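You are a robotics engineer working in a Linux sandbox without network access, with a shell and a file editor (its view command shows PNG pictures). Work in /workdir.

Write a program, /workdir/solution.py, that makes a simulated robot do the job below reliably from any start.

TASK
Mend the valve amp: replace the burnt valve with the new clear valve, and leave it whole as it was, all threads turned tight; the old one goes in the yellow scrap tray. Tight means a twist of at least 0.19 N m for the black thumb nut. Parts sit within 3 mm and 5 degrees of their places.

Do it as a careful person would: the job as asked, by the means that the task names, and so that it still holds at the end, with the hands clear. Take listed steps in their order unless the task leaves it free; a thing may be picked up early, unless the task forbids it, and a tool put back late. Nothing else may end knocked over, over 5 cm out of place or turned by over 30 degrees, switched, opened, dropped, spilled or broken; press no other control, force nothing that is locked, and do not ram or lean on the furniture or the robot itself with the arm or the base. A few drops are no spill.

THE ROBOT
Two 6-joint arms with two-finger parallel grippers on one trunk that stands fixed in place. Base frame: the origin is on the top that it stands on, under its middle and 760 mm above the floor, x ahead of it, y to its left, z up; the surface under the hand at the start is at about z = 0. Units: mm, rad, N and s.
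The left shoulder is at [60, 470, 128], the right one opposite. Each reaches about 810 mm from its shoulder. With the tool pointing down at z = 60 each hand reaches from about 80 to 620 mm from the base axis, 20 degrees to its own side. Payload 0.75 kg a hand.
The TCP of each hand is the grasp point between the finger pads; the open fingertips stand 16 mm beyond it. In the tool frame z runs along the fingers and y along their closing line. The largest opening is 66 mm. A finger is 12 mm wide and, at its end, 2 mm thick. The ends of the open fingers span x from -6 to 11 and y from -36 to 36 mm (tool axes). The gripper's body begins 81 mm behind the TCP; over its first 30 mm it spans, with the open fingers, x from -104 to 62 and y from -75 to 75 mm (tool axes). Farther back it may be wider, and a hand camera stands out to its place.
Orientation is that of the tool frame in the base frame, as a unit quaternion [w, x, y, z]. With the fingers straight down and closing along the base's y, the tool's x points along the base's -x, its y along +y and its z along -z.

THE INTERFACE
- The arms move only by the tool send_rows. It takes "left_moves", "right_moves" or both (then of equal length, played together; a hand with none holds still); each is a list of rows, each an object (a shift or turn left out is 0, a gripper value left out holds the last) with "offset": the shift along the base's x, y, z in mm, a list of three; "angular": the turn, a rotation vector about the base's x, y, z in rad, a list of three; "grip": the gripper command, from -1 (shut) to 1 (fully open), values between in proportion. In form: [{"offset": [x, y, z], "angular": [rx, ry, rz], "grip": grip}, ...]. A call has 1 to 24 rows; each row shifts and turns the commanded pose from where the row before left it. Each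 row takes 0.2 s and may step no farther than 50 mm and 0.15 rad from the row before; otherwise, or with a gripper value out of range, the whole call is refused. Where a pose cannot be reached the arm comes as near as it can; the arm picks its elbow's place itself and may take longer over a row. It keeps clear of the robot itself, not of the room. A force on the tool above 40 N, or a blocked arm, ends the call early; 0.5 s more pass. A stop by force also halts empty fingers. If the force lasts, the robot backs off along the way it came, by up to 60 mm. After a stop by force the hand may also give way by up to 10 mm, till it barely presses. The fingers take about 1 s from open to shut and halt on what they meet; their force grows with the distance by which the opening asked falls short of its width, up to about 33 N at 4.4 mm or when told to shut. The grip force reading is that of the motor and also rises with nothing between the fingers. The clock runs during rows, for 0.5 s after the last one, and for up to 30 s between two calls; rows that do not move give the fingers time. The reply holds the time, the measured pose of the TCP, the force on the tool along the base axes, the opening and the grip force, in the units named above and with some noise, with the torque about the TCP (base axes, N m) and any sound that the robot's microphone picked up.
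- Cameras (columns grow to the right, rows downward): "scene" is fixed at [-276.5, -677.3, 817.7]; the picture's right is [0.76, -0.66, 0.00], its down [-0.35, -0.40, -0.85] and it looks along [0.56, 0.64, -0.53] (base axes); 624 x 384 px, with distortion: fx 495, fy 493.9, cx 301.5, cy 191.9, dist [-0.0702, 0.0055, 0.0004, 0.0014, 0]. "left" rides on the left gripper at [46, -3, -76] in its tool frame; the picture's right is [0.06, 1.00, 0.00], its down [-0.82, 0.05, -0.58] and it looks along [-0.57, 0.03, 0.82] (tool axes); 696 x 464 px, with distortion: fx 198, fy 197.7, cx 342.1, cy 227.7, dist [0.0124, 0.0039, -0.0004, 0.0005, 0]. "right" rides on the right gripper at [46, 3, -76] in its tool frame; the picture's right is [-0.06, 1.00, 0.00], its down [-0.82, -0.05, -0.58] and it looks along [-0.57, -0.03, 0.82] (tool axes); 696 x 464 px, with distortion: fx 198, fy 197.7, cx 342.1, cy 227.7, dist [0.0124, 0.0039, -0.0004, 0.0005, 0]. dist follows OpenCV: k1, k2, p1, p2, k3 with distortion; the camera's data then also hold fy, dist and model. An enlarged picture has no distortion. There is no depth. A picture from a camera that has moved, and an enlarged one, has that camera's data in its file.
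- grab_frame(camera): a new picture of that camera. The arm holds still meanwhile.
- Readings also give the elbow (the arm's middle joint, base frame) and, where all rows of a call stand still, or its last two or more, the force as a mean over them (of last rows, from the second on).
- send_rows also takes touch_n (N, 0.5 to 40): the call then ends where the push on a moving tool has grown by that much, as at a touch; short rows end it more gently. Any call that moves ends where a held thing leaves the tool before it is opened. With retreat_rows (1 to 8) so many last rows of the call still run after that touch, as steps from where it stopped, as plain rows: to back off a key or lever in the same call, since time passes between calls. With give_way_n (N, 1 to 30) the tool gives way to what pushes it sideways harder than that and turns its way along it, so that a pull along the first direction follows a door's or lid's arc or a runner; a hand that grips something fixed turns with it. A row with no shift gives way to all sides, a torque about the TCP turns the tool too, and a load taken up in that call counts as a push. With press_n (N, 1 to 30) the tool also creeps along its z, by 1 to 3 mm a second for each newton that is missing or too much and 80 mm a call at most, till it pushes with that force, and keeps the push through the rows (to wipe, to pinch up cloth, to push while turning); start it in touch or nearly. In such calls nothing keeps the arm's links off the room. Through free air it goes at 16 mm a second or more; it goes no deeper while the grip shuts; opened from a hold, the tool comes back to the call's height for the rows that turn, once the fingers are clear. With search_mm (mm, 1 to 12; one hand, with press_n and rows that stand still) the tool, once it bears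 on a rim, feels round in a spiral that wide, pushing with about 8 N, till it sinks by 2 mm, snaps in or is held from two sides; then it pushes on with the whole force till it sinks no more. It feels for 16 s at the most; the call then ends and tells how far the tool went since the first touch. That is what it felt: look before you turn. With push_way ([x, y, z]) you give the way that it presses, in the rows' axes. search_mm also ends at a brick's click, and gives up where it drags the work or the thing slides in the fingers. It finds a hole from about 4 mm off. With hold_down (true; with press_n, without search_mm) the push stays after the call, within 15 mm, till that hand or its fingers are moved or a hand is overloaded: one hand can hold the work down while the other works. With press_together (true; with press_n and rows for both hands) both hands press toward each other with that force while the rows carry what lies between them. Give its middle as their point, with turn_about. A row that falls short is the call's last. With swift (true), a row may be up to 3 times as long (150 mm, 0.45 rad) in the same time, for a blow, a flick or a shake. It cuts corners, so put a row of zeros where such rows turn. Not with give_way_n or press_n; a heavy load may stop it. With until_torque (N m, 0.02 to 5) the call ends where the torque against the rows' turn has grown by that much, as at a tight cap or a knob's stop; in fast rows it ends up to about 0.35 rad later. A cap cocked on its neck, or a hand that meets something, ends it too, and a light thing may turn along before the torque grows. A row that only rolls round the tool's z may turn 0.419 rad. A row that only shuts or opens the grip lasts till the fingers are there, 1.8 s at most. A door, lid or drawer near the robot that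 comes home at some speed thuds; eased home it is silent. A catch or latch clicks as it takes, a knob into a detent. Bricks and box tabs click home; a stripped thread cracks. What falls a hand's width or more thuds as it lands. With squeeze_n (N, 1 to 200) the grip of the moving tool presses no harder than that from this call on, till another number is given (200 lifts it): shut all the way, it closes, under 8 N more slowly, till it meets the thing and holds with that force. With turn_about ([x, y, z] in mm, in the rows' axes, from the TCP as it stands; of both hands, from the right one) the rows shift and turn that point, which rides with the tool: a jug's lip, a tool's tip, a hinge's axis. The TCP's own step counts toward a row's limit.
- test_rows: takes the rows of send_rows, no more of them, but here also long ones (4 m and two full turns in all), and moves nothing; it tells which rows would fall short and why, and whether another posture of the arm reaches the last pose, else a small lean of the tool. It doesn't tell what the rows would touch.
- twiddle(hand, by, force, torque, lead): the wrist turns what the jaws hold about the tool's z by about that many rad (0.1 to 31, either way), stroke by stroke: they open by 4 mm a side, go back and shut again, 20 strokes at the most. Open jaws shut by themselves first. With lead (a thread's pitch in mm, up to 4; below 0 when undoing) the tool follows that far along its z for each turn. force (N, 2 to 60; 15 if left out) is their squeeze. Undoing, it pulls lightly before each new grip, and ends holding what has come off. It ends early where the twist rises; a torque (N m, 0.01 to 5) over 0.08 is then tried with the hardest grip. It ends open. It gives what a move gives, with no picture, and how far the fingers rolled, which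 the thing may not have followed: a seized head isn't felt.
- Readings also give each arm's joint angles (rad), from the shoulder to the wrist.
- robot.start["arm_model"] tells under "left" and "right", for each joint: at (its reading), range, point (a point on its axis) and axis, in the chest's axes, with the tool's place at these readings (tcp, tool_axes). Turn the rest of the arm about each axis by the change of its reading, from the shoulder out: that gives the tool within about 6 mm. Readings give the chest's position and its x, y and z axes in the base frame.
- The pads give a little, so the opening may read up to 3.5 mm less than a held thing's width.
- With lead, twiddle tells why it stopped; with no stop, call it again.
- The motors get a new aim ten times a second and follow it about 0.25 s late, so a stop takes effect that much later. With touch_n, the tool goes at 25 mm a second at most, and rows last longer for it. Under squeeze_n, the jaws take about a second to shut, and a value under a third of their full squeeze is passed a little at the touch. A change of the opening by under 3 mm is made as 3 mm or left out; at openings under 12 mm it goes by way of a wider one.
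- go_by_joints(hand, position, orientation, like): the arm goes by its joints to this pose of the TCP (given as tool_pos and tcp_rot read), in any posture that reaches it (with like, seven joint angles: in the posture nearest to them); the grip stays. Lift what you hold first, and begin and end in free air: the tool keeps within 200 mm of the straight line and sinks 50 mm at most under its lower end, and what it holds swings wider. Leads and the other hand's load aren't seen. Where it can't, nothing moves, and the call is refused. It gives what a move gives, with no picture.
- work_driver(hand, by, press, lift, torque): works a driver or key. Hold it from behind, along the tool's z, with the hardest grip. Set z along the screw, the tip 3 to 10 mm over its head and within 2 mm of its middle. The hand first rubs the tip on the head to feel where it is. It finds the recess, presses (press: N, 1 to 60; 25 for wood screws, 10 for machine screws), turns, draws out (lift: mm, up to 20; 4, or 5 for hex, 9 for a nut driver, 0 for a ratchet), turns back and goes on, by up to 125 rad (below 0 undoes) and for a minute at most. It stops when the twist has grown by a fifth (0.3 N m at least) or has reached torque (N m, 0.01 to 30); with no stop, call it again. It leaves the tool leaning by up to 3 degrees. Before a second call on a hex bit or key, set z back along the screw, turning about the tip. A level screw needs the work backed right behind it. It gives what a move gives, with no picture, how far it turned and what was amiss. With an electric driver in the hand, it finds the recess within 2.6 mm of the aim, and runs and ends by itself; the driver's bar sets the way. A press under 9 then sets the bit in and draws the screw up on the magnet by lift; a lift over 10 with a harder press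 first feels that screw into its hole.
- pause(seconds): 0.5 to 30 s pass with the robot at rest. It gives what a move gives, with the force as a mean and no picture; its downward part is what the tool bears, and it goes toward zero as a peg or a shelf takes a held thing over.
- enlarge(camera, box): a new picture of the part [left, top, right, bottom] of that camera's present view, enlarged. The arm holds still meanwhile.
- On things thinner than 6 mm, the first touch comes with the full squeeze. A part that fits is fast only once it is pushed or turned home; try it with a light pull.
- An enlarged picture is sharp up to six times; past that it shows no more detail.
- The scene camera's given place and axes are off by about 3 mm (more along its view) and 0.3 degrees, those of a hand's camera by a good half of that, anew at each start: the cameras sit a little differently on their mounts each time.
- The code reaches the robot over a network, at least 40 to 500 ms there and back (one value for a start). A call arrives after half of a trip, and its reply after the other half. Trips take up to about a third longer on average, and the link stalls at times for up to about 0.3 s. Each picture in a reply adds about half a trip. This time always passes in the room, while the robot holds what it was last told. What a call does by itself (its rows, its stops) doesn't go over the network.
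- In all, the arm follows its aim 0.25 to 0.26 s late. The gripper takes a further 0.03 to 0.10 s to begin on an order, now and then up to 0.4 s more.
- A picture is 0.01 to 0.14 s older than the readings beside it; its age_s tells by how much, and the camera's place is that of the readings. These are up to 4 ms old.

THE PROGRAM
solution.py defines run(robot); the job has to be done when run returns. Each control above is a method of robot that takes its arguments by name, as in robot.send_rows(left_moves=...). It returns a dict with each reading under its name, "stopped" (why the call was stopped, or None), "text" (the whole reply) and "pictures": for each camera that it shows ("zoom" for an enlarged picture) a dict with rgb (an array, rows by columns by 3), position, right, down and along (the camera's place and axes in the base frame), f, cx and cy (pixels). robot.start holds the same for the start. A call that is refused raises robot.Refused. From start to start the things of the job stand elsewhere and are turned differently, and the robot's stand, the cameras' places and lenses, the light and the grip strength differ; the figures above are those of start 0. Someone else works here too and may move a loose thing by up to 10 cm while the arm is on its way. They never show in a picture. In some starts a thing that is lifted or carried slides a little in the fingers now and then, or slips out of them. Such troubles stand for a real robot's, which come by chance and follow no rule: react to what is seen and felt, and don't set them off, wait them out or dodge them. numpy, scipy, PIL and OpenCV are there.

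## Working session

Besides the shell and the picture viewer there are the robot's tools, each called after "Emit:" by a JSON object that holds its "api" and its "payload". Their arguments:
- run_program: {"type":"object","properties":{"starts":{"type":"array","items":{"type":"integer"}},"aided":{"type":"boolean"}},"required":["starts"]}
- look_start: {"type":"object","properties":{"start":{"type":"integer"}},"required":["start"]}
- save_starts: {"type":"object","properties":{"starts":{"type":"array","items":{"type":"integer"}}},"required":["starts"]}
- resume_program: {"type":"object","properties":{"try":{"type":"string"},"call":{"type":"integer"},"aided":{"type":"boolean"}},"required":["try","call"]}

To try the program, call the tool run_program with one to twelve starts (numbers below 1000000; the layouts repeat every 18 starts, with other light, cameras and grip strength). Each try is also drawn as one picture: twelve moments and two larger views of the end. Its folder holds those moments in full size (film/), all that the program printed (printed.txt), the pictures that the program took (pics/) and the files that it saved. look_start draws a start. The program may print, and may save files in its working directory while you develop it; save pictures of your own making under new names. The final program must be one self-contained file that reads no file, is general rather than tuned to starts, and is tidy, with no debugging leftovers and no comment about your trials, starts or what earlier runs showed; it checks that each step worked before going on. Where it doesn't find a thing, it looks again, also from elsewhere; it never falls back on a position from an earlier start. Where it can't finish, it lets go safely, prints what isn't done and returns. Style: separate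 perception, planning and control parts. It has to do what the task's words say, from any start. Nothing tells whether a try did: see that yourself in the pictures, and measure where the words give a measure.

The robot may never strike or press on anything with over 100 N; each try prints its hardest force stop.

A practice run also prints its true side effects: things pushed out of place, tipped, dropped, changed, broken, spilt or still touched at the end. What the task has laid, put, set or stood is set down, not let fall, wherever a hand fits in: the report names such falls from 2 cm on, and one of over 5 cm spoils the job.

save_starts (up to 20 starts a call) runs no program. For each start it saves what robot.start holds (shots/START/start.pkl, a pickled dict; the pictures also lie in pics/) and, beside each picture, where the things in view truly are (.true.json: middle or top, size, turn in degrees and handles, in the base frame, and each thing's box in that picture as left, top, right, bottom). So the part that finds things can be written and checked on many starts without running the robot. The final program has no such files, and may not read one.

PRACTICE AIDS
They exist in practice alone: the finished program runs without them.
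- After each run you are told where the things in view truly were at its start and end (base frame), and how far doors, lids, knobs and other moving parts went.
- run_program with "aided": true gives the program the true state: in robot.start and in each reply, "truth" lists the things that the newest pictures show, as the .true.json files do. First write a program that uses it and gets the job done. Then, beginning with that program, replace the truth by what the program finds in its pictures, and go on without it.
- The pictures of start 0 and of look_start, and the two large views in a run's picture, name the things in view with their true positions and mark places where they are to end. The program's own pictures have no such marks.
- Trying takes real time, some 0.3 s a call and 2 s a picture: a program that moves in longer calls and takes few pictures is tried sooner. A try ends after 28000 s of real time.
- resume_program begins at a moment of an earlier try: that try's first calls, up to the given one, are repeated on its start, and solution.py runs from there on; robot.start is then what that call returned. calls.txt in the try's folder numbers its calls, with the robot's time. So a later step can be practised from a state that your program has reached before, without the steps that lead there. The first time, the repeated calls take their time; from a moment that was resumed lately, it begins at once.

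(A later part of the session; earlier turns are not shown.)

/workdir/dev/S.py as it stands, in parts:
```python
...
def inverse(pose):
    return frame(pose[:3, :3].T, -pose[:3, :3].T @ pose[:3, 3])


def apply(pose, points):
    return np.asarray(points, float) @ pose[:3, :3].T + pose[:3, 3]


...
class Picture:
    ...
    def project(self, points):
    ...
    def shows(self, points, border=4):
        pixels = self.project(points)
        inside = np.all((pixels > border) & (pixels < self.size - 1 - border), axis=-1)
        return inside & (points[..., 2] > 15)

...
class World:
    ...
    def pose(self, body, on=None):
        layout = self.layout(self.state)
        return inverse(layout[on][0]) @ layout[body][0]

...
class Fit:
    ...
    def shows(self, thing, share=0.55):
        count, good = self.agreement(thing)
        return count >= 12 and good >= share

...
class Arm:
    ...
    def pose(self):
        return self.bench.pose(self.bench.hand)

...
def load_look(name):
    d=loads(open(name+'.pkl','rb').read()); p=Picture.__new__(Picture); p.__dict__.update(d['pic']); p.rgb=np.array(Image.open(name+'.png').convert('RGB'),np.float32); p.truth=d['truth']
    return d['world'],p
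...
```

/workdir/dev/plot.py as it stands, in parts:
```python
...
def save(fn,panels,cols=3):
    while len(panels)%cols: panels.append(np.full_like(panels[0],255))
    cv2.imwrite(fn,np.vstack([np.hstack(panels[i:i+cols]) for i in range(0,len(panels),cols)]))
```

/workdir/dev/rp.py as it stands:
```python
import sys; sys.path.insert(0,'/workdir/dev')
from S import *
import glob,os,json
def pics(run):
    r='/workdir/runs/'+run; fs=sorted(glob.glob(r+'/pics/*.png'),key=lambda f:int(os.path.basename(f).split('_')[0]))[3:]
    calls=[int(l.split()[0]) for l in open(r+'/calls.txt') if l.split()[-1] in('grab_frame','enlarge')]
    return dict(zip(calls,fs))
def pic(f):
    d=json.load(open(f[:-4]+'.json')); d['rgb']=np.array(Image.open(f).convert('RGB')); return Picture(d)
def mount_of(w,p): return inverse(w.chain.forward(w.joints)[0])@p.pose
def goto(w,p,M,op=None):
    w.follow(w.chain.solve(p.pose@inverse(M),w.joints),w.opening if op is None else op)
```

Emit:
{"api": "run_program", "payload": {"starts": [116,117,118,119,120,121,122,123], "aided": true}}

```text
start 116: the program ran to its end; ended at 770 s after 590 calls; force stops 0; side effects: none; picture: runs/085_start116/film.png
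truly, at the start (base frame, mm): red valve amp middle [258.0, 150.0, 88.0], turned -90.0 degrees; steel valve guard middle [240.0, 150.0, 146.0], turned -90.0 degrees; clear valve middle [240.0, 186.0, 103.0], turned -90.0 degrees; clear valve middle [220.0, -35.0, 54.0], turned -90.0 degrees; black thumb nut middle [240.0, 242.0, 158.0], turned -90.0 degrees; black thumb nut middle [240.0, 58.0, 158.0], turned -90.0 degrees; burnt valve middle [240.0, 114.0, 103.0], turned -90.0 degrees; amp scrap top [309.0, -82.0, 15.0], turned -90.0 degrees; valve amp leaflet middle [464.0, 356.0, 133.0], turned -90.0 degrees; music box lid middle [268.0, -630.0, 80.0], turned to -0.0 degrees (shut 0.0, open 100.0); coffee mill crank middle [490.0, -383.0, 101.0], turned to 0.0 degrees (shut 0.0, open 360.0); soda stand head middle [530.0, 70.0, 385.0], slid to 0.0 (shut 0.0, open 150.0); soda siphon stand gas button middle [530.0, 70.0, 411.0], slid to -0.0 (shut 0.0, open 6.0); coffee bean jar middle [470.0, -470.0, 50.0], turned -90.0 degrees; music box crank middle [280.0, -657.0, 40.0], turned to 0.0 degrees (shut 0.0, open 360.0); music box middle [270.0, -630.0, 38.0], turned -90.0 degrees
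truly, at the end (base frame, mm): red valve amp middle [258.0, 150.0, 88.0], turned -90.0 degrees; steel valve guard middle [241.0, 150.0, 145.0], turned -90.0 degrees; clear valve middle [240.0, 186.0, 103.0], turned -90.0 degrees; clear valve middle [240.0, 114.0, 103.0], turned -90.0 degrees; black thumb nut middle [240.0, 242.0, 158.0], turned 150.0 degrees; black thumb nut middle [240.0, 58.0, 158.0], turned -132.0 degrees; burnt valve middle [314.0, -78.0, 30.0], turned 157.0 degrees; amp scrap top [309.0, -82.0, 15.0], turned -90.0 degrees; music box lid middle [268.0, -630.0, 80.0], turned to -0.0 degrees (shut 0.0, open 100.0); coffee mill crank middle [490.0, -383.0, 101.0], turned to 0.0 degrees (shut 0.0, open 360.0); coffee bean jar middle [470.0, -470.0, 50.0], turned -90.0 degrees; repair work board middle [265.0, 150.0, 13.0], turned -90.0 degrees; music box crank middle [280.0, -657.0, 40.0], turned to 0.0 degrees (shut 0.0, open 360.0); music box middle [270.0, -630.0, 38.0], turned -90.0 degrees; soda stand head middle [530.0, 70.0, 385.0], slid to 0.0 (shut 0.0, open 150.0); coffee pot middle [270.0, -263.0, 45.0], turned 90.0 degrees
truly, parts that move: music box lid turns from 0 (shut) to 100 (open) degrees: -0 at the start, -0 to -0 on the way, -0 at the end; coffee mill crank turns from 0 (shut) to 360 (open) degrees: 0 at the start, 0 to 0 on the way, 0 at the end; soda stand head slides from 0 (shut) to 150 (open) mm: 0 at the start, 0 to 0 on the way, 0 at the end; soda siphon stand gas button slides from 0 (shut) to 6 (open) mm: -0 at the start, -0 to -0 on the way, -0 at the end; music box crank turns from 0 (shut) to 360 (open) degrees: 0 at the start, 0 to 0 on the way, 0 at the end
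Trouble: the thumb nut has left the fingers.
Trouble: the thumb nut has left the fingers.
Thumb nut 1 is tight at 0.42 N m.
Trouble: the thumb nut has left the fingers.
Thumb nut 2 is tight at 0.38 N m.
The amp is mended.

start 117: the program ran to its end; ended at 935 s after 641 calls; force stops 0; side effects: amp valve burnt was dropped, not set down; picture: runs/085_start117/film.png
truly, at the start (base frame, mm): red valve amp middle [258.0, 150.0, 88.0], turned -90.0 degrees; steel valve guard middle [240.0, 150.0, 146.0], turned -90.0 degrees; clear valve middle [240.0, 186.0, 103.0], turned -90.0 degrees; clear valve middle [220.0, -35.0, 54.0], turned -90.0 degrees; black thumb nut middle [240.0, 242.0, 158.0], turned -90.0 degrees; black thumb nut middle [240.0, 58.0, 158.0], turned -90.0 degrees; burnt valve middle [240.0, 114.0, 103.0], turned -90.0 degrees; amp scrap top [309.0, -82.0, 15.0], turned -90.0 degrees; valve amp leaflet middle [464.0, 356.0, 133.0], turned -90.0 degrees; music box lid middle [268.0, -630.0, 80.0], turned to -0.0 degrees (shut 0.0, open 100.0); coffee mill crank middle [490.0, -383.0, 101.0], turned to 0.0 degrees (shut 0.0, open 360.0); coffee bean jar middle [470.0, -470.0, 50.0], turned -90.0 degrees; soda stand head middle [530.0, 70.0, 385.0], slid to 0.0 (shut 0.0, open 150.0); coffee pot middle [270.0, -263.0, 45.0], turned 90.0 degrees; music box crank middle [280.0, -657.0, 40.0], turned to 0.0 degrees (shut 0.0, open 360.0); music box middle [270.0, -630.0, 38.0], turned -90.0 degrees
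truly, at the end (base frame, mm): red valve amp middle [258.0, 150.0, 88.0], turned -90.0 degrees; steel valve guard middle [241.0, 150.0, 145.0], turned -90.0 degrees; clear valve middle [240.0, 186.0, 103.0], turned -90.0 degrees; clear valve middle [322.0, -76.0, 31.0], turned 29.0 degrees; black thumb nut middle [240.0, 242.0, 158.0], turned -119.0 degrees; black thumb nut middle [240.0, 58.0, 158.0], turned -161.0 degrees; burnt valve middle [274.0, -98.0, 30.0], turned 15.0 degrees; amp scrap top [303.0, -87.0, 15.0], turned -88.0 degrees; music box lid middle [268.0, -630.0, 80.0], turned to -0.0 degrees (shut 0.0, open 100.0); coffee mill crank middle [490.0, -383.0, 101.0], turned to 0.0 degrees (shut 0.0, open 360.0); coffee bean jar middle [470.0, -470.0, 50.0], turned -90.0 degrees; repair work board middle [265.0, 150.0, 13.0], turned -90.0 degrees; coffee pot middle [270.0, -263.0, 45.0], turned 90.0 degrees; soda stand head middle [530.0, 70.0, 385.0], slid to 0.0 (shut 0.0, open 150.0); music box crank middle [280.0, -657.0, 40.0], turned to 0.0 degrees (shut 0.0, open 360.0); music box middle [270.0, -630.0, 38.0], turned -90.0 degrees
truly, parts that move: music box lid turns from 0 (shut) to 100 (open) degrees: -0 at the start, -0 to -0 on the way, -0 at the end; coffee mill crank turns from 0 (shut) to 360 (open) degrees: 0 at the start, 0 to 0 on the way, 0 at the end; soda stand head slides from 0 (shut) to 150 (open) mm: 0 at the start, 0 to 0 on the way, 0 at the end; music box crank turns from 0 (shut) to 360 (open) degrees: 0 at the start, 0 to 0 on the way, 0 at the end; soda siphon stand gas button slides from 0 (shut) to 6 (open) mm: -0 at the start, -0 to -0 on the way, -0 at the end
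Trouble: the thumb nut has left the fingers.
Trouble: the amp is not where it should be.
Trouble: the burnt valve has left the fingers.
Thumb nut 1 is tight at 0.37 N m.
Trouble: the thumb nut has left the fingers.
Thumb nut 2 is tight at 0.36 N m.
The amp is mended.

start 118: the program ran to its end; ended at 800 s after 504 calls; force stops 0; side effects: amp valve burnt was dropped, not set down; picture: runs/085_start118/film.png
truly, at the start (base frame, mm): red valve amp middle [258.0, 150.0, 88.0], turned -90.0 degrees; steel valve guard middle [240.0, 150.0, 146.0], turned -90.0 degrees; clear valve middle [240.0, 186.0, 103.0], turned -90.0 degrees; clear valve middle [220.0, -35.0, 54.0], turned -90.0 degrees; black thumb nut middle [240.0, 242.0, 158.0], turned -90.0 degrees; black thumb nut middle [240.0, 58.0, 158.0], turned -90.0 degrees; burnt valve middle [240.0, 114.0, 103.0], turned -90.0 degrees; amp scrap top [309.0, -82.0, 15.0], turned -90.0 degrees; music box lid middle [268.0, -630.0, 80.0], turned to -0.0 degrees (shut 0.0, open 100.0); coffee mill crank middle [490.0, -383.0, 101.0], turned to 0.0 degrees (shut 0.0, open 360.0); valve amp leaflet middle [464.0, 356.0, 133.0], turned -90.0 degrees; soda stand head middle [530.0, 70.0, 385.0], slid to 0.0 (shut 0.0, open 150.0); soda siphon stand gas button middle [530.0, 70.0, 411.0], slid to -0.0 (shut 0.0, open 6.0); coffee bean jar middle [470.0, -470.0, 50.0], turned -90.0 degrees; music box crank middle [280.0, -657.0, 40.0], turned to 0.0 degrees (shut 0.0, open 360.0); music box middle [270.0, -630.0, 38.0], turned -90.0 degrees
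truly, at the end (base frame, mm): red valve amp middle [258.0, 150.0, 88.0], turned -90.0 degrees; steel valve guard middle [266.0, 339.0, 18.0], turned -1.0 degrees; clear valve middle [240.0, 186.0, 103.0], turned -90.0 degrees; clear valve middle [309.0, -80.0, 31.0], turned -158.0 degrees; black thumb nut middle [269.0, 419.0, 17.0], turned -156.0 degrees; black thumb nut middle [229.0, 421.0, 17.0], turned -97.0 degrees; burnt valve middle [213.0, 13.0, 27.0], turned -103.0 degrees; amp scrap top [310.0, -84.0, 15.0], turned -90.0 degrees; music box lid middle [268.0, -630.0, 80.0], turned to -0.0 degrees (shut 0.0, open 100.0); yellow scrap tray middle [310.0, -84.0, 22.0], turned -90.0 degrees; coffee mill crank middle [490.0, -383.0, 101.0], turned to 0.0 degrees (shut 0.0, open 360.0); repair work board middle [265.0, 150.0, 13.0], turned -90.0 degrees; coffee bean jar middle [470.0, -470.0, 50.0], turned -90.0 degrees; music box crank middle [280.0, -657.0, 40.0], turned to 0.0 degrees (shut 0.0, open 360.0); music box middle [270.0, -630.0, 38.0], turned -90.0 degrees; coffee pot middle [270.0, -263.0, 45.0], turned 90.0 degrees
truly, parts that move: music box lid turns from 0 (shut) to 100 (open) degrees: -0 at the start, -0 to -0 on the way, -0 at the end; coffee mill crank turns from 0 (shut) to 360 (open) degrees: 0 at the start, 0 to 0 on the way, 0 at the end; soda stand head slides from 0 (shut) to 150 (open) mm: 0 at the start, 0 to 0 on the way, 0 at the end; soda siphon stand gas button slides from 0 (shut) to 6 (open) mm: -0 at the start, -0 to -0 on the way, -0 at the end; music box crank turns from 0 (shut) to 360 (open) degrees: 0 at the start, 0 to 0 on the way, 0 at the end
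Trouble: the thumb nut has left the fingers.
Trouble: the burnt valve has left the fingers.
Trouble: the burnt valve does not show in the tray.
Trouble: the burnt valve is not where it should be.
Trouble: the hand can't get at the burnt valve.
Trouble: the hand can't get at the burnt valve.
Trouble: the hand can't get at the burnt valve.
Not done: gather what has fallen; put the guard back; screw the first thumb nut tight; screw the second thumb nut tight; take the hand away.

start 119: the program ran to its end; ended at 1083 s after 852 calls; force stops 0; side effects: none; picture: runs/085_start119/film.png
truly, at the start (base frame, mm): red valve amp middle [258.0, 150.0, 88.0], turned -90.0 degrees; steel valve guard middle [240.0, 150.0, 146.0], turned -90.0 degrees; clear valve middle [240.0, 186.0, 103.0], turned -90.0 degrees; clear valve middle [220.0, -35.0, 54.0], turned -90.0 degrees; black thumb nut middle [240.0, 242.0, 158.0], turned -90.0 degrees; black thumb nut middle [240.0, 58.0, 158.0], turned -90.0 degrees; burnt valve middle [240.0, 114.0, 103.0], turned -90.0 degrees; amp scrap top [309.0, -82.0, 15.0], turned -90.0 degrees; valve amp leaflet middle [464.0, 356.0, 133.0], turned -90.0 degrees; music box lid middle [268.0, -630.0, 80.0], turned to -0.0 degrees (shut 0.0, open 100.0); coffee mill crank middle [490.0, -383.0, 101.0], turned to 0.0 degrees (shut 0.0, open 360.0); coffee bean jar middle [470.0, -470.0, 50.0], turned -90.0 degrees; coffee pot middle [270.0, -263.0, 45.0], turned 90.0 degrees; music box crank middle [280.0, -657.0, 40.0], turned to 0.0 degrees (shut 0.0, open 360.0); music box middle [270.0, -630.0, 38.0], turned -90.0 degrees; tea glass middle [450.0, -620.0, 43.0], turned 90.0 degrees
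truly, at the end (base frame, mm): red valve amp middle [258.0, 150.0, 88.0], turned -90.0 degrees; steel valve guard middle [241.0, 149.0, 146.0], turned -90.0 degrees; clear valve middle [240.0, 186.0, 103.0], turned -90.0 degrees; clear valve middle [240.0, 114.0, 103.0], turned 38.0 degrees; black thumb nut middle [275.0, 421.0, 17.0], turned -120.0 degrees; black thumb nut middle [254.0, 116.0, 164.0], turned -99.0 degrees; burnt valve middle [314.0, -76.0, 31.0], turned 172.0 degrees; amp scrap top [309.0, -82.0, 15.0], turned -90.0 degrees; music box lid middle [268.0, -630.0, 80.0], turned to -0.0 degrees (shut 0.0, open 100.0); coffee mill crank middle [490.0, -383.0, 101.0], turned to 0.0 degrees (shut 0.0, open 360.0); coffee bean jar middle [470.0, -470.0, 50.0], turned -90.0 degrees; coffee pot middle [270.0, -263.0, 45.0], turned 90.0 degrees; music box crank middle [280.0, -657.0, 40.0], turned to 0.0 degrees (shut 0.0, open 360.0); music box middle [270.0, -630.0, 38.0], turned -90.0 degrees; tea glass middle [450.0, -620.0, 43.0], turned 90.0 degrees; coffee mill middle [503.0, -290.0, 118.0], turned -90.0 degrees
truly, parts that move: music box lid turns from 0 (shut) to 100 (open) degrees: -0 at the start, -0 to -0 on the way, -0 at the end; coffee mill crank turns from 0 (shut) to 360 (open) degrees: 0 at the start, 0 to 0 on the way, 0 at the end; music box crank turns from 0 (shut) to 360 (open) degrees: 0 at the start, 0 to 0 on the way, 0 at the end; soda stand head slides from 0 (shut) to 150 (open) mm: 0 at the start, 0 to 0 on the way, 0 at the end; soda siphon stand gas button slides from 0 (shut) to 6 (open) mm: -0 at the start, -0 to -0 on the way, -0 at the end
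Trouble: the new valve has left the fingers.
Trouble: the hand can't get at the new valve.
Trouble: the new valve is not where it should be.
Trouble: the thumb nut has left the fingers.
Trouble: the thumb nut is nowhere to be seen.
Trouble: the thumb nut is nowhere to be seen.
Trouble: the thumb nut is nowhere to be seen.
Trouble: the thumb nut is nowhere to be seen.
Not done: screw the first thumb nut tight; screw the second thumb nut tight; take the hand away.

start 120: the program ran to its end; ended at 947 s after 674 calls; force stops 0; side effects: none; picture: runs/085_start120/film.png
truly, at the start (base frame, mm): red valve amp middle [258.0, 150.0, 88.0], turned -90.0 degrees; steel valve guard middle [240.0, 150.0, 146.0], turned -90.0 degrees; clear valve middle [240.0, 186.0, 103.0], turned -90.0 degrees; clear valve middle [220.0, -35.0, 54.0], turned -90.0 degrees; black thumb nut middle [240.0, 242.0, 158.0], turned -90.0 degrees; black thumb nut middle [240.0, 58.0, 158.0], turned -90.0 degrees; burnt valve middle [240.0, 114.0, 103.0], turned -90.0 degrees; amp scrap top [309.0, -82.0, 15.0], turned -90.0 degrees; music box lid middle [268.0, -630.0, 80.0], turned to -0.0 degrees (shut 0.0, open 100.0); coffee mill crank middle [490.0, -383.0, 101.0], turned to 0.0 degrees (shut 0.0, open 360.0); coffee bean jar middle [470.0, -470.0, 50.0], turned -90.0 degrees; music box crank middle [280.0, -657.0, 40.0], turned to 0.0 degrees (shut 0.0, open 360.0); music box middle [270.0, -630.0, 38.0], turned -90.0 degrees; valve amp leaflet middle [464.0, 356.0, 133.0], turned -90.0 degrees; coffee pot middle [270.0, -263.0, 45.0], turned 90.0 degrees; tea glass middle [450.0, -620.0, 43.0], turned 90.0 degrees
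truly, at the end (base frame, mm): red valve amp middle [258.0, 150.0, 88.0], turned -90.0 degrees; steel valve guard middle [240.0, 149.0, 145.0], turned -90.0 degrees; clear valve middle [240.0, 186.0, 103.0], turned -90.0 degrees; clear valve middle [240.0, 114.0, 103.0], turned -79.0 degrees; black thumb nut middle [240.0, 242.0, 158.0], turned 56.0 degrees; black thumb nut middle [240.0, 58.0, 158.0], turned 172.0 degrees; burnt valve middle [310.0, -81.0, 31.0], turned 172.0 degrees; amp scrap top [309.0, -82.0, 15.0], turned -90.0 degrees; music box lid middle [268.0, -630.0, 80.0], turned to -0.0 degrees (shut 0.0, open 100.0); coffee mill crank middle [490.0, -383.0, 101.0], turned to 0.0 degrees (shut 0.0, open 360.0); coffee bean jar middle [470.0, -470.0, 50.0], turned -90.0 degrees; repair work board middle [265.0, 150.0, 13.0], turned -90.0 degrees; music box crank middle [280.0, -657.0, 40.0], turned to 0.0 degrees (shut 0.0, open 360.0); music box middle [270.0, -630.0, 38.0], turned -90.0 degrees; soda stand head middle [530.0, 70.0, 385.0], slid to 0.0 (shut 0.0, open 150.0); coffee pot middle [270.0, -263.0, 45.0], turned 90.0 degrees
truly, parts that move: music box lid turns from 0 (shut) to 100 (open) degrees: -0 at the start, -0 to -0 on the way, -0 at the end; coffee mill crank turns from 0 (shut) to 360 (open) degrees: 0 at the start, 0 to 0 on the way, 0 at the end; music box crank turns from 0 (shut) to 360 (open) degrees: 0 at the start, 0 to 0 on the way, 0 at the end; soda stand head slides from 0 (shut) to 150 (open) mm: 0 at the start, 0 to 0 on the way, 0 at the end; soda siphon stand gas button slides from 0 (shut) to 6 (open) mm: -0 at the start, -0 to -0 on the way, -0 at the end
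Trouble: the thumb nut has left the fingers.
Trouble: the thumb nut has left the fingers.
Trouble: the new valve has left the fingers.
Thumb nut 1 is tight at 0.35 N m.
Thumb nut 2 is tight at 0.43 N m.
The amp is mended.

start 121: the program ran to its end; ended at 1135 s after 712 calls; force stops 0; side effects: none; picture: runs/085_start121/film.png
truly, at the start (base frame, mm): red valve amp middle [258.0, 150.0, 88.0], turned -90.0 degrees; steel valve guard middle [240.0, 150.0, 146.0], turned -90.0 degrees; clear valve middle [240.0, 186.0, 103.0], turned -90.0 degrees; clear valve middle [220.0, -35.0, 54.0], turned -90.0 degrees; black thumb nut middle [240.0, 242.0, 158.0], turned -90.0 degrees; black thumb nut middle [240.0, 58.0, 158.0], turned -90.0 degrees; burnt valve middle [240.0, 114.0, 103.0], turned -90.0 degrees; amp scrap top [309.0, -82.0, 15.0], turned -90.0 degrees; music box lid middle [268.0, -630.0, 80.0], turned to -0.0 degrees (shut 0.0, open 100.0); valve amp leaflet middle [464.0, 356.0, 133.0], turned -90.0 degrees; coffee mill crank middle [490.0, -383.0, 101.0], turned to 0.0 degrees (shut 0.0, open 360.0); coffee bean jar middle [470.0, -470.0, 50.0], turned -90.0 degrees; music box crank middle [280.0, -657.0, 40.0], turned to 0.0 degrees (shut 0.0, open 360.0); music box middle [270.0, -630.0, 38.0], turned -90.0 degrees; coffee pot middle [270.0, -263.0, 45.0], turned 90.0 degrees; tea glass middle [450.0, -620.0, 43.0], turned 90.0 degrees
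truly, at the end (base frame, mm): red valve amp middle [258.0, 150.0, 88.0], turned -90.0 degrees; steel valve guard middle [241.0, 149.0, 145.0], turned -90.0 degrees; clear valve middle [240.0, 186.0, 103.0], turned -90.0 degrees; clear valve middle [240.0, 114.0, 103.0], turned 106.0 degrees; black thumb nut middle [240.0, 242.0, 158.0], turned 62.0 degrees; black thumb nut middle [240.0, 58.0, 158.0], turned -134.0 degrees; burnt valve middle [309.0, -80.0, 31.0], turned 172.0 degrees; amp scrap top [309.0, -84.0, 15.0], turned -90.0 degrees; music box lid middle [268.0, -630.0, 80.0], turned to -0.0 degrees (shut 0.0, open 100.0); coffee mill crank middle [490.0, -383.0, 101.0], turned to 0.0 degrees (shut 0.0, open 360.0); coffee bean jar middle [470.0, -470.0, 50.0], turned -90.0 degrees; repair work board middle [265.0, 150.0, 13.0], turned -90.0 degrees; music box crank middle [280.0, -657.0, 40.0], turned to 0.0 degrees (shut 0.0, open 360.0); music box middle [270.0, -630.0, 38.0], turned -90.0 degrees; soda stand head middle [530.0, 70.0, 385.0], slid to 0.0 (shut 0.0, open 150.0); coffee pot middle [270.0, -263.0, 45.0], turned 90.0 degrees
truly, parts that move: music box lid turns from 0 (shut) to 100 (open) degrees: -0 at the start, -0 to -0 on the way, -0 at the end; coffee mill crank turns from 0 (shut) to 360 (open) degrees: 0 at the start, 0 to 0 on the way, 0 at the end; music box crank turns from 0 (shut) to 360 (open) degrees: 0 at the start, 0 to 0 on the way, 0 at the end; soda stand head slides from 0 (shut) to 150 (open) mm: 0 at the start, 0 to 0 on the way, 0 at the end; soda siphon stand gas button slides from 0 (shut) to 6 (open) mm: -0 at the start, -0 to -0 on the way, -0 at the end
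Trouble: the thumb nut has left the fingers.
Trouble: the new valve has left the fingers.
Trouble: the thumb nut is not where it should be.
Thumb nut 1 is tight at 0.34 N m.
Trouble: the thumb nut has left the fingers.
Thumb nut 2 is tight at 0.39 N m.
The amp is mended.

start 122: the program ran to its end; ended at 1036 s after 501 calls; force stops 0; side effects: amp valve burnt was dropped, not set down; picture: runs/085_start122/film.png
truly, at the start (base frame, mm): red valve amp middle [258.0, 150.0, 88.0], turned -90.0 degrees; steel valve guard middle [240.0, 150.0, 146.0], turned -90.0 degrees; clear valve middle [240.0, 186.0, 103.0], turned -90.0 degrees; clear valve middle [220.0, -35.0, 54.0], turned -90.0 degrees; black thumb nut middle [240.0, 242.0, 158.0], turned -90.0 degrees; black thumb nut middle [240.0, 58.0, 158.0], turned -90.0 degrees; burnt valve middle [240.0, 114.0, 103.0], turned -90.0 degrees; amp scrap top [309.0, -82.0, 15.0], turned -90.0 degrees; valve amp leaflet middle [464.0, 356.0, 133.0], turned -90.0 degrees; music box lid middle [268.0, -630.0, 80.0], turned to -0.0 degrees (shut 0.0, open 100.0); coffee mill crank middle [490.0, -383.0, 101.0], turned to 0.0 degrees (shut 0.0, open 360.0); coffee bean jar middle [470.0, -470.0, 50.0], turned -90.0 degrees; coffee pot middle [270.0, -263.0, 45.0], turned 90.0 degrees; music box crank middle [280.0, -657.0, 40.0], turned to 0.0 degrees (shut 0.0, open 360.0); music box middle [270.0, -630.0, 38.0], turned -90.0 degrees; tea glass middle [450.0, -620.0, 43.0], turned 90.0 degrees
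truly, at the end (base frame, mm): red valve amp middle [258.0, 150.0, 88.0], turned -90.0 degrees; steel valve guard middle [264.0, 336.0, 18.0], turned 0.0 degrees; clear valve middle [240.0, 186.0, 103.0], turned -90.0 degrees; clear valve middle [228.0, 11.0, 51.0], turned -102.0 degrees; black thumb nut middle [270.0, 420.0, 17.0], turned -113.0 degrees; black thumb nut middle [230.0, 421.0, 17.0], turned 174.0 degrees; burnt valve middle [265.0, 71.0, 77.0], turned 165.0 degrees; amp scrap top [309.0, -82.0, 15.0], turned -90.0 degrees; valve amp leaflet middle [464.0, 356.0, 133.0], turned -90.0 degrees; music box lid middle [268.0, -630.0, 80.0], turned to -0.0 degrees (shut 0.0, open 100.0); coffee mill crank middle [490.0, -383.0, 101.0], turned to 0.0 degrees (shut 0.0, open 360.0); coffee bean jar middle [470.0, -470.0, 50.0], turned -90.0 degrees; coffee pot middle [270.0, -263.0, 45.0], turned 90.0 degrees; music box crank middle [280.0, -657.0, 40.0], turned to 0.0 degrees (shut 0.0, open 360.0); music box middle [270.0, -630.0, 38.0], turned -90.0 degrees; tea glass middle [450.0, -620.0, 43.0], turned 90.0 degrees
truly, parts that move: music box lid turns from 0 (shut) to 100 (open) degrees: -0 at the start, -0 to -0 on the way, -0 at the end; coffee mill crank turns from 0 (shut) to 360 (open) degrees: 0 at the start, 0 to 0 on the way, 0 at the end; music box crank turns from 0 (shut) to 360 (open) degrees: 0 at the start, 0 to 0 on the way, 0 at the end; soda stand head slides from 0 (shut) to 150 (open) mm: 0 at the start, 0 to 0 on the way, 0 at the end; soda siphon stand gas button slides from 0 (shut) to 6 (open) mm: -0 at the start, -0 to -0 on the way, -0 at the end
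Trouble: the thumb nut has left the fingers.
Trouble: the burnt valve has left the fingers.
Trouble: the new valve has left the fingers.
Trouble: the hand can't get at the new valve.
Trouble: the hand can't get at the new valve.
Trouble: the new valve is nowhere to be seen.
Trouble: the new valve is nowhere to be seen.
Not done: plug in the new valve; gather what has fallen; put the guard back; screw the first thumb nut tight; screw the second thumb nut tight; take the hand away.

start 123: the program ran to its end; ended at 440 s after 294 calls; force stops 0; side effects: none; picture: runs/085_start123/film.png
truly, at the start (base frame, mm): red valve amp middle [258.0, 150.0, 88.0], turned -90.0 degrees; steel valve guard middle [240.0, 150.0, 146.0], turned -90.0 degrees; clear valve middle [240.0, 186.0, 103.0], turned -90.0 degrees; clear valve middle [220.0, -35.0, 54.0], turned -90.0 degrees; black thumb nut middle [240.0, 242.0, 158.0], turned -90.0 degrees; black thumb nut middle [240.0, 58.0, 158.0], turned -90.0 degrees; burnt valve middle [240.0, 114.0, 103.0], turned -90.0 degrees; amp scrap top [309.0, -82.0, 15.0], turned -90.0 degrees; valve amp leaflet middle [464.0, 356.0, 133.0], turned -90.0 degrees; music box lid middle [268.0, -630.0, 80.0], turned to -0.0 degrees (shut 0.0, open 100.0); coffee mill crank middle [490.0, -383.0, 101.0], turned to 0.0 degrees (shut 0.0, open 360.0); coffee bean jar middle [470.0, -470.0, 50.0], turned -90.0 degrees; music box crank middle [280.0, -657.0, 40.0], turned to 0.0 degrees (shut 0.0, open 360.0); music box middle [270.0, -630.0, 38.0], turned -90.0 degrees; coffee pot middle [270.0, -263.0, 45.0], turned 90.0 degrees; tea glass middle [450.0, -620.0, 43.0], turned 90.0 degrees
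truly, at the end (base frame, mm): red valve amp middle [258.0, 150.0, 88.0], turned -90.0 degrees; steel valve guard middle [264.0, 336.0, 18.0], turned 0.0 degrees; clear valve middle [240.0, 186.0, 103.0], turned -90.0 degrees; clear valve middle [232.0, -74.0, 35.0], turned 93.0 degrees; black thumb nut middle [278.0, 421.0, 17.0], turned -100.0 degrees; black thumb nut middle [239.0, 420.0, 17.0], turned -78.0 degrees; burnt valve middle [309.0, -76.0, 31.0], turned -174.0 degrees; amp scrap top [310.0, -83.0, 15.0], turned -90.0 degrees; music box lid middle [268.0, -630.0, 80.0], turned to -0.0 degrees (shut 0.0, open 100.0); soda stand head middle [530.0, 70.0, 385.0], slid to 0.0 (shut 0.0, open 150.0); soda siphon stand gas button middle [530.0, 70.0, 411.0], slid to -0.0 (shut 0.0, open 6.0); coffee mill crank middle [490.0, -383.0, 101.0], turned to 0.0 degrees (shut 0.0, open 360.0); repair work board middle [265.0, 150.0, 13.0], turned -90.0 degrees; coffee bean jar middle [470.0, -470.0, 50.0], turned -90.0 degrees; music box crank middle [280.0, -657.0, 40.0], turned to 0.0 degrees (shut 0.0, open 360.0); music box middle [270.0, -630.0, 38.0], turned -90.0 degrees
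truly, parts that move: music box lid turns from 0 (shut) to 100 (open) degrees: -0 at the start, -0 to -0 on the way, -0 at the end; coffee mill crank turns from 0 (shut) to 360 (open) degrees: 0 at the start, 0 to 0 on the way, 0 at the end; music box crank turns from 0 (shut) to 360 (open) degrees: 0 at the start, 0 to 0 on the way, 0 at the end; soda stand head slides from 0 (shut) to 150 (open) mm: 0 at the start, 0 to 0 on the way, 0 at the end; soda siphon stand gas button slides from 0 (shut) to 6 (open) mm: -0 at the start, -0 to -0 on the way, -0 at the end
Trouble: the new valve has left the fingers.
Trouble: the hand can't get at the new valve.
Trouble: the hand can't get at the new valve.
Trouble: the hand can't get at the new valve.
Trouble: the hand can't get at the new valve.
Not done: plug in the new valve; gather what has fallen; put the guard back; screw the first thumb nut tight; screw the second thumb nut tight; take the hand away.
```

```bash
cd /workdir && cat bak/src_v10/p*.py > solution.py; awk '/== STEP 5/{f=1} /== STEP 8/{f=0} f' runs/085_start117/log.txt | grep "STEP\|TEST\|TROUBLE\|confirm\|patches\|T burnt\|tray" | cut -c1-150 | head -70
```

```text
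== STEP 5 pull and scrap the burnt valve call 202
   T burnt valve [241.0, 113.0, 154.0] -90.0 2
** TEST mid 0.7941687214362864
!! TROUBLE Trouble the burnt valve has left the fingers
== STEP 5 pull and scrap the burnt valve call 237
   patches burnt ['[288 -82 27]', '[288 -115 27]', '[271 185 77]', '[265 -237 16]']
   patches burnt ['[225 6 27]', '[288 -102 27]', '[278 -227 16]', '[223 408 27]']
   patches burnt ['[285 -102 27]', '[215 5 27]', '[165 8 27]', '[285 -225 16]']
   patches burnt ['[108 5 16]', '[280 -92 27]', '[276 93 77]', '[228 138 77]']
   patches burnt ['[290 -107 27]', '[288 -75 27]', '[260 -247 16]', '[363 188 16]']
   patches burnt ['[285 -80 27]', '[288 -112 27]', '[278 -247 16]', '[153 125 16]']
   patches burnt ['[108 185 16]', '[278 110 77]', '[188 -37 27]', '[278 218 77]']
   patches burnt ['[288 -75 27]', '[290 -112 27]', '[253 -35 27]', '[265 410 27]']
   patches burnt ['[290 -115 27]', '[285 -77 27]', '[276 105 77]', '[268 278 27]']
   patches burnt ['[273 208 77]', '[258 420 27]', '[78 418 16]', '[95 373 16]']
   patches burnt ['[350 530 16]', '[278 448 27]', '[228 245 77]', '[246 125 77]']
   patches burnt ['[288 -82 27]', '[283 125 77]', '[246 40 77]', '[223 200 77]']
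   patches burnt ['[255 415 27]', '[125 518 16]', '[63 505 16]', '[98 538 16]']
== STEP 6 plug in the new valve call 329
== STEP 7 gather what has fallen call 369
   confirm True [235.2 113.2 74.3 -0.0 0.1 -0.1] mid [235.2 113.2 102.5]
   T burnt valve [296.0, -100.0, 31.0] 177.0 92
   tray True [43.6 -236.9 -0.2 0.1 -0.2 0.2]
   tray_floor (np.float32(0.80735326), np.float64(0.21920088790233075))
   tray_floor (np.float32(0.78463113), np.float64(0.2224565102793885))
```

```bash
cd /workdir && ls runs/085_start117 | grep "c.png" | tr '\n' ' ' | cut -c1-600; cd dev; cat > show_c.py <<'E'
from rp import *
# show_c.py run name first last : close-ups that contain the true thing
run,name,a,b=sys.argv[1],sys.argv[2],int(sys.argv[3]),int(sys.argv[4]); out=[]; last=None
for f in sorted(glob.glob('/workdir/runs/%s/L*c.pkl'%run)):
    n=int(f[-8:-5])
    if not a<=n<=b: continue
    w,p=load_look(f[:-4]); T=[t for t in p.truth if name in t['name'] and t['tilt']>20]
    if not T: continue
    at=apply(w.pose(w.board),np.array(T[0]['centre'])-(265,150,11)); s=apply(inverse(w.pose(w.camera)@p.lens),at)
    cam=w.pose(w.camera)[:3,3]
    if p.shows(s,80) and (last is None or norm(cam-last)>5):
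        last=cam; x,y=p.project(s).astype(int); r=110; im=cv2.copyMakeBorder(p.rgb.astype(np.uint8),r,r,r,r,0)[y:y+2*r,x:x+2*r]; im=cv2.resize(im,(320,320),interpolation=cv2.INTER_CUBIC)
        cv2.putText(im,f[-9:-4],(2,14),0,0.5,(255,255,0)); out.append(im)
out=out[:4]
while len(out)<4: out.append(np.zeros((320,320,3),np.uint8))
Image.fromarray(np.hstack(out)).save('/workdir/v/%s.png'%sys.argv[5])
E
python show_c.py 085_start117 burnt 237 329 a; python show_c.py 085_start118 burnt 200 400 b; python show_c.py 085_start122 burnt 200 400 c;  python show_c.py 085_start122 clear 300 500 d; python show_c.py 085_start123 clear 200 300 e; python show_c.py 085_start119 nut 400 800 f; python - <<'E'
from PIL import Image; import numpy as np
Image.fromarray(np.vstack([np.array(Image.open('/workdir/v/%s.png'%k)) for k in 'abcdef'])).resize((1024,1536)).save('/workdir/v/n.png')
E
```

```text
L146c.png L147c.png L239c.png L240c.png L241c.png L242c.png L243c.png L246c.png L247c.png L248c.png L249c.png L250c.png L253c.png L254c.png L255c.png L256c.png L257c.png L260c.png L261c.png L262c.png L263c.png L264c.png L267c.png L268c.png L269c.png L270c.png L271c.png L274c.png L275c.png L276c.png L277c.png L278c.png L281c.png L282c.png L283c.png L284c.png L285c.png L288c.png L289c.png L290c.png L291c.png L292c.png L295c.png L296c.png L297c.png L298c.png L299c.png L302c.png L303c.png L304c.png L305c.png L306c.png L311c.png L312c.png L313c.png L314c.png L315c.png L318c.png L319c.png L320c.png 
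```

View /workdir/v/n.png

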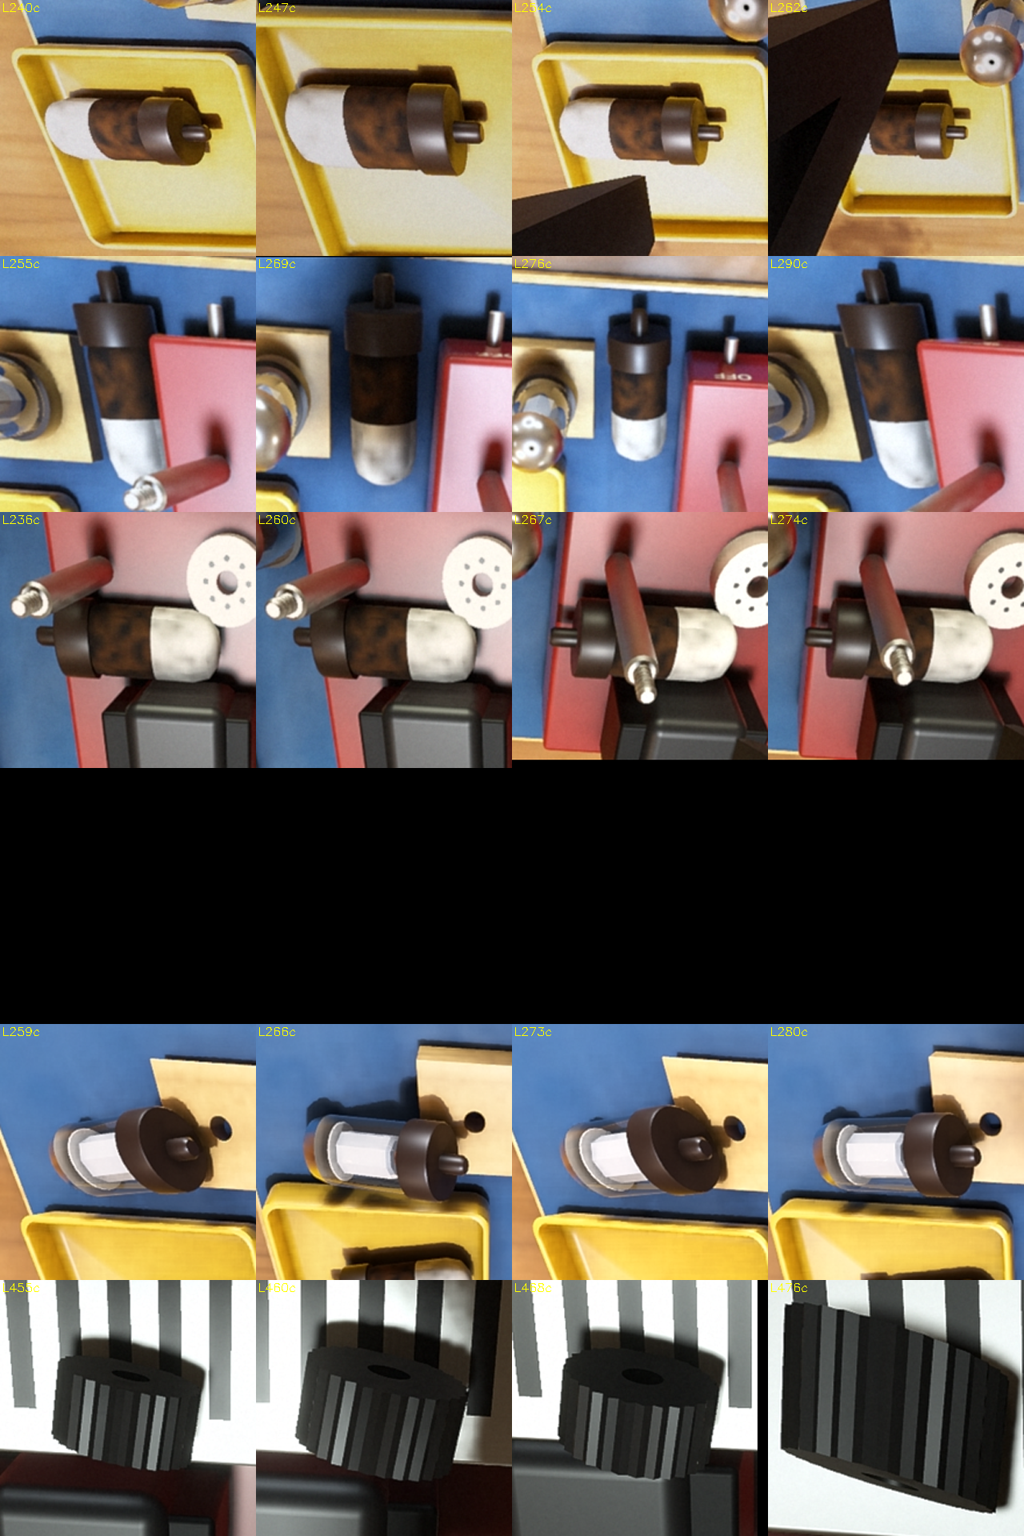

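```bash
cd /workdir && sed -n 60,123p src/p2_parts.py; sed -n 8,34p src/p2_parts.py; sed -n '/^class Fit/,/def misfit/p' src/p3_perception.py | head -100; sed -n '/def track/,/^class FingerFit/p' src/p3_perception.py
```

```text
STUD_HEIGHT = 153.0
SOCKETS = ((-25.0, -36.0), (-25.0, 36.0))
SOCKET_HEIGHT = 62.5
GUARD_AT = (-25.0, 0.0)
GUARD_HALF = (23.9, 105.85)
GUARD_HEIGHT = 141.0
GUARD_PLATE = 2.2
GUARD_DEPTH = 13.0
FLANGES = ((-22.55, 0.0), (22.55, 0.0))
FLANGE_HALF = (1.35, 70.0)
SLOTS = range(-7, 8)
SLOT_HALF = (15.92, 1.94)
SLOT_PITCH = 9.0
NUT_RADIUS = 12.25
NUT_HEIGHT = 12.0
THREAD_LENGTH = 6.0
THREAD_PITCH = 1.0
VALVE_RADIUS = 15.8
GLASS_RADIUS = 14.45
VALVE_HEIGHT = 68.0
PIN_LENGTH = 11.5
CONTACT_LENGTH = 8.5
VALVE_MIDDLE = (VALVE_HEIGHT - PIN_LENGTH) / 2
TRAY_HALF = (50.0, 55.0)
TRAY_FLOOR = 4.0
TRAY_HEIGHT = 22.0
FINGER_REACH = 15.7

# The straight edges of a finger as the hand's camera sees them, in the tool frame with the hand shut.
FINGER_EDGES = np.array([[(18.1, 22.5, -32.2), (8.8, 4.0, 12.75)],
                         [(5.0, 0.0, FINGER_REACH), (0.5, 0.0, FINGER_REACH)],
                         [(-3.3, 0.55, 10.55), (-25.3, 6.6, -50.5)]])

BOARD = [Solid(box(*MAT_HALF, [0]), "blue", 60),
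         Solid(box(23.9, 23.9, [0, BLOCK_HEIGHT], BLOCK_AT), "warm", 15)]
AMP = [Solid(soft_box(*CHASSIS_HALF, [7.7, CHASSIS_HEIGHT], (0, 0), 3), "red", 60),
       Solid(box(7, 100, [14, 34], (-77, 0))),
       *(Solid(box(20.5, 31.6, [CHASSIS_HEIGHT, 95.1], (43, y), 1), "dark", 4) for y in (-55, 55)),
       *(Solid(soft_box(25, 21.7, [CHASSIS_HEIGHT, 101], (43, y), 6)) for y in (-55, 55)),
       *(Solid(cylinder(17.1, [CHASSIS_HEIGHT, SOCKET_HEIGHT], at)) for at in SOCKETS),
       *(Solid(cylinder(17.1, [SOCKET_HEIGHT], at), "light", 4) for at in SOCKETS),
       *(Solid(cylinder(4.6, [SOCKET_HEIGHT], at), "dark", 2.5) for at in SOCKETS),
       *(Solid(cylinder(5.4, [CHASSIS_HEIGHT, GUARD_HEIGHT - 3], at), "any", 3) for at in STUDS),
       *(Solid(cylinder(3, [GUARD_HEIGHT - 3, STUD_HEIGHT - 1.5], at)) for at in STUDS),
       *(Solid(cylinder(2.05, [STUD_HEIGHT], at), "light", 1.5) for at in STUDS)]
GUARD_HOLES = [Solid(cylinder(3.7, [-GUARD_PLATE], (0, y)), "dark", 5, facing=-UP) for _, y in STUDS]
GUARD = [Solid(box(*GUARD_HALF, [-GUARD_PLATE, 0]), "any", 8),
         *(Solid(box(*FLANGE_HALF, [-GUARD_DEPTH, -GUARD_PLATE], at)) for at in FLANGES),
         *(Solid(box(*SLOT_HALF, [0], (0, SLOT_PITCH * slot)), "dark", 2.5) for slot in SLOTS),
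         *(Solid(box(*FLANGE_HALF, [0.5 - GUARD_DEPTH], at), "any", 3, facing=-UP) for at in FLANGES),
         *GUARD_HOLES]
NUT = [Solid(cylinder(NUT_RADIUS, [0, NUT_HEIGHT]), "any", 6),
       Solid(cylinder(NUT_RADIUS, [NUT_HEIGHT]), "any", 3),
       Solid(cylinder(3.2, [NUT_HEIGHT]), "dark", 3)]
BULB = [(13, 15), (GLASS_RADIUS, 17.5), (GLASS_RADIUS, 56), (12.5, 63), (3, VALVE_HEIGHT)]
VALVE = [Solid(cylinder(VALVE_RADIUS, [0, 15]), "dark", 4),
         Solid(lathe(BULB), "any", 4)]
CLEAR_VALVE = [VALVE[0],
               Solid(lathe(BULB), "any", 3, opaque=False),
               Solid(lathe([(12, 51), *BULB[2:]])),
               Solid(cylinder(8.8, [23.5, 50.5]), "any", 1.5)]
TRAY = [Solid(box(*TRAY_HALF, [0, TRAY_FLOOR])),
        *(Solid(box(2, TRAY_HALF[1], [0, TRAY_HEIGHT], (side * (TRAY_HALF[0] - 2), 0))) for side in (-1, 1)),
        *(Solid(box(TRAY_HALF[0], 2, [0, TRAY_HEIGHT], (0, side * (TRAY_HALF[1] - 2)))) for side in (-1, 1))]
    """A convex piece of a part, or a flat marking on it.

    The cue says how its outline stands out in a picture (None: it only hides other things);
    clear is how far from that outline, in mm, no other edge can be taken for it.
    Only an opaque solid hides what lies behind it. A marking shows only to the side that it is facing.
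    """

    def __init__(self, points, cue=None, clear=0.0, opaque=True, facing=UP):
        self.points, self.cue, self.clear, self.opaque = np.array(points, float), cue, clear, opaque
        self.planes, self.skin, self.facing = None, self.points, facing
        if np.ptp(self.points[:, 2]) > 0:
            hull = ConvexHull(self.points)
            self.planes = np.unique(hull.equations.round(5), axis=0)
            steps = np.ceil(np.ptp(self.points, axis=0).max() / 5)
            mixes = [(a, b, steps - a - b) for a in np.arange(steps + 1) for b in np.arange(steps + 1 - a)]
            skin = (np.array(mixes) / steps @ self.points[hull.simplices]).reshape(-1, 3)
            self.skin = skin[np.unique(np.round(skin / 5), axis=0, return_index=True)[1]]


def box(half_x, half_y, heights, at=(0, 0), radius=0.0):
    """The corners of a box whose upright edges may be rounded."""
    angles = np.radians([a + b for a in (0, 90, 180, 270) for b in (1, 30, 60, 89)])
    ways = np.column_stack([np.cos(angles), np.sin(angles)])
    rim = at + np.sign(ways) * (half_x - radius, half_y - radius) + radius * ways
    return [(x, y, z) for x, y in np.unique(rim, axis=0) for z in heights]


class Fit:
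    """Brings the outlines of the parts onto the edges in a picture of the hand's camera."""

    SPACING = 6.0

    def __init__(self, world, picture):
        self.world, self.picture = world, picture
        self.state, self.cov, self.edges = world.state, world.cov, []

    def outline(self, solid, to_view):
        """Evenly spread points of a solid's silhouette, with their pixels and outward normals."""
        corners = apply(to_view, solid.points)
        if corners[:, 2].max() < 15:
            return None
        eye = inverse(to_view)[:3, 3]
        towards = solid.points - eye
        axis = -solid.facing if solid.planes is None else -solid.planes[np.argmax(solid.planes @ np.r_[eye, 1]), :3]
        grazing = 0.15 * norm(towards, axis=1).min() if solid.planes is None else 1
        if (towards @ axis).min() < grazing:
            return None
        side = np.cross(axis, np.eye(3)[np.argmin(abs(axis))])
        flat = towards @ np.column_stack([side, np.cross(axis, side)]) / (towards @ axis)[:, None]
        ring = solid.points[ConvexHull(flat).vertices]
        ring = np.vstack([ring, ring[:1]])
        run = np.r_[0, np.cumsum(norm(np.diff(ring, axis=0), axis=1))]
        depth = max(norm(towards, axis=1).min(), 60.0)
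        count = int(np.clip(run[-1] * self.picture.focal[0] / depth / self.SPACING, 12, 260))
        at = (np.arange(count) + 0.5) * run[-1] / count
        points, ahead, behind = (np.column_stack([np.interp(at + d, run, c, period=run[-1]) for c in ring.T])
                                 for d in (0, 0.4 * run[-1] / count, -0.4 * run[-1] / count))
        straight = norm(ahead - behind, axis=1) > 0.77 * run[-1] / count
        keep = straight & self.picture.shows(apply(to_view, points))
        pixels, ahead, behind = (self.picture.project(apply(to_view, p[keep])) for p in (points, ahead, behind))
        normals = (ahead - behind)[:, ::-1] * (1, -1)
        return points[keep], pixels, normals / (norm(normals, axis=1, keepdims=True) + 1e-9)

    def hidden(self, points, layout, margin=0.0):
        """Which of these points (base frame) the fingers or other solids hide from the camera."""
        camera = layout[self.world.camera][0]
        result = self.world.behind_fingers(apply(inverse(camera), points))
        for body in self.world.parts:
            to_body = inverse(layout[body][0])
            eye, ends = apply(to_body, camera[:3, 3]), apply(to_body, points)
            length = norm(ends - eye, axis=1)
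            for solid in body.solids:
                if solid.planes is None or not solid.opaque:
                    continue
                height = solid.planes @ np.r_[eye, 1] - margin
                rate = (ends - eye) @ solid.planes[:, :3].T
                cross = -height / np.where(abs(rate) < 1e-9, 1e-9, rate)
                enters = np.where(rate < 0, cross, 0).max(1)
                leaves = np.where(rate >= 0, cross, np.inf).min(1)
                result |= (enters < leaves) & (enters < 1 - (1.5 + 2 * margin) / length)
        return result

    def visible(self, solids):
        """What is in view of the outlines of these (body, solid) pairs: body, solid, points, pixels, normals."""
        layout = self.world.layout(self.state)
        to_camera = inverse(layout[self.world.camera][0] @ self.picture.lens)
        drawn = [(body, solid, self.outline(solid, to_camera @ layout[body][0])) for body, solid in solids]
        drawn = [(body, solid, outline) for body, solid, outline in drawn if outline and len(outline[0])]
        if not drawn:
            return []
        points = [apply(layout[body][0], outline[0]) for body, _, outline in drawn]
        seen = np.split(~self.hidden(np.vstack(points), layout), np.cumsum([len(each) for each in points])[:-1])
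        return [(body, solid, *(values[keep] for values in outline))
                for (body, solid, outline), keep in zip(drawn, seen) if keep.any()]

    def match(self, reach):
        """Looks for the edges of all solids that can't be mistaken within this reach (pixels)."""
        layout, solids = self.world.layout(self.state), []
        for body in self.world.parts:
            for solid in body.solids:
                depth = norm(apply(layout[body][0], solid.points.mean(0)) - layout[self.world.camera][0][:3, 3])
                if solid.cue and reach <= max(2.5, solid.clear * self.picture.focal[0] / depth):
                    solids.append((body, solid))
        self.edges = []
        for body, solid, points, pixels, normals in self.visible(solids):
            way, strength = self.picture.find_edges(pixels, normals, solid.cue, reach)
            self.edges.append(Edges(body, solid, points, pixels + way[:, None] * normals, normals, strength > 0.04))

    def slide(self, body, reach):
        """Shifts a body's outline sideways by up to reach mm. Gives the best contrast along it, and that shift."""
        steps = np.arange(-reach, reach + 0.1, 1.5)
        shifts = np.stack(np.meshgrid(steps, steps, [0.0]), -1).reshape(-1, 3)
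        to_camera = inverse(self.world.pose(self.world.camera) @ self.picture.lens)
        total, count = np.zeros(len(shifts)), 20
        for _, solid, points, _, normals in self.visible([(body, solid) for solid in body.solids if solid.cue]):
            pixels = self.picture.project(apply(to_camera, apply(self.world.pose(body), points) + shifts[:, None]))
            across = normals * self.picture.focal[0] / 300
            inner, outer = self.picture.colours(pixels - across), self.picture.colours(pixels + across)
            contrast = (1.7 * norm(inner - outer, axis=-1) / brightness((inner + outer) / 2) if solid.cue == "any"
                        else CUES[solid.cue](inner) - CUES[solid.cue](outer))
            total, count = total + np.clip(contrast, 0, 0.4).sum(1), count + len(points)
        return total.max() / count, shifts[np.argmax(total)]

    def misfit(self, edges, layout):
    def track(self):
        """Fits from coarse to fine."""
        reach = self.doubt() * self.picture.focal[0]
        while True:
            self.match(max(round(reach), 2))
            self.solve(reach)
            if reach < 1.5:
                return self
            reach *= 0.55

    def agreement(self, *things):
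        """How many outline points of these bodies or solids are in view, and the share that lies on edges."""
        layout, good = self.world.layout(self.state), [np.zeros(0)]
        for edges in self.edges:
            if edges.body in things or edges.solid in things:
                error, _, noise = self.misfit(edges, layout)
                good.append(edges.found & (abs(error) < 2 * noise))
        good = np.concatenate(good)
        return len(good), good.sum() / max(len(good), 1)

    def shows(self, thing, share=0.55):
        count, good = self.agreement(thing)
        return count >= 12 and good >= share

    def score(self, *bodies):
        count, good = self.agreement(*bodies)
        return count * (good - 0.4)

    def accept(self):
        self.world.state, self.world.cov = self.state.copy(), (self.cov + self.cov.T) / 2


class FingerFit(Fit):
```

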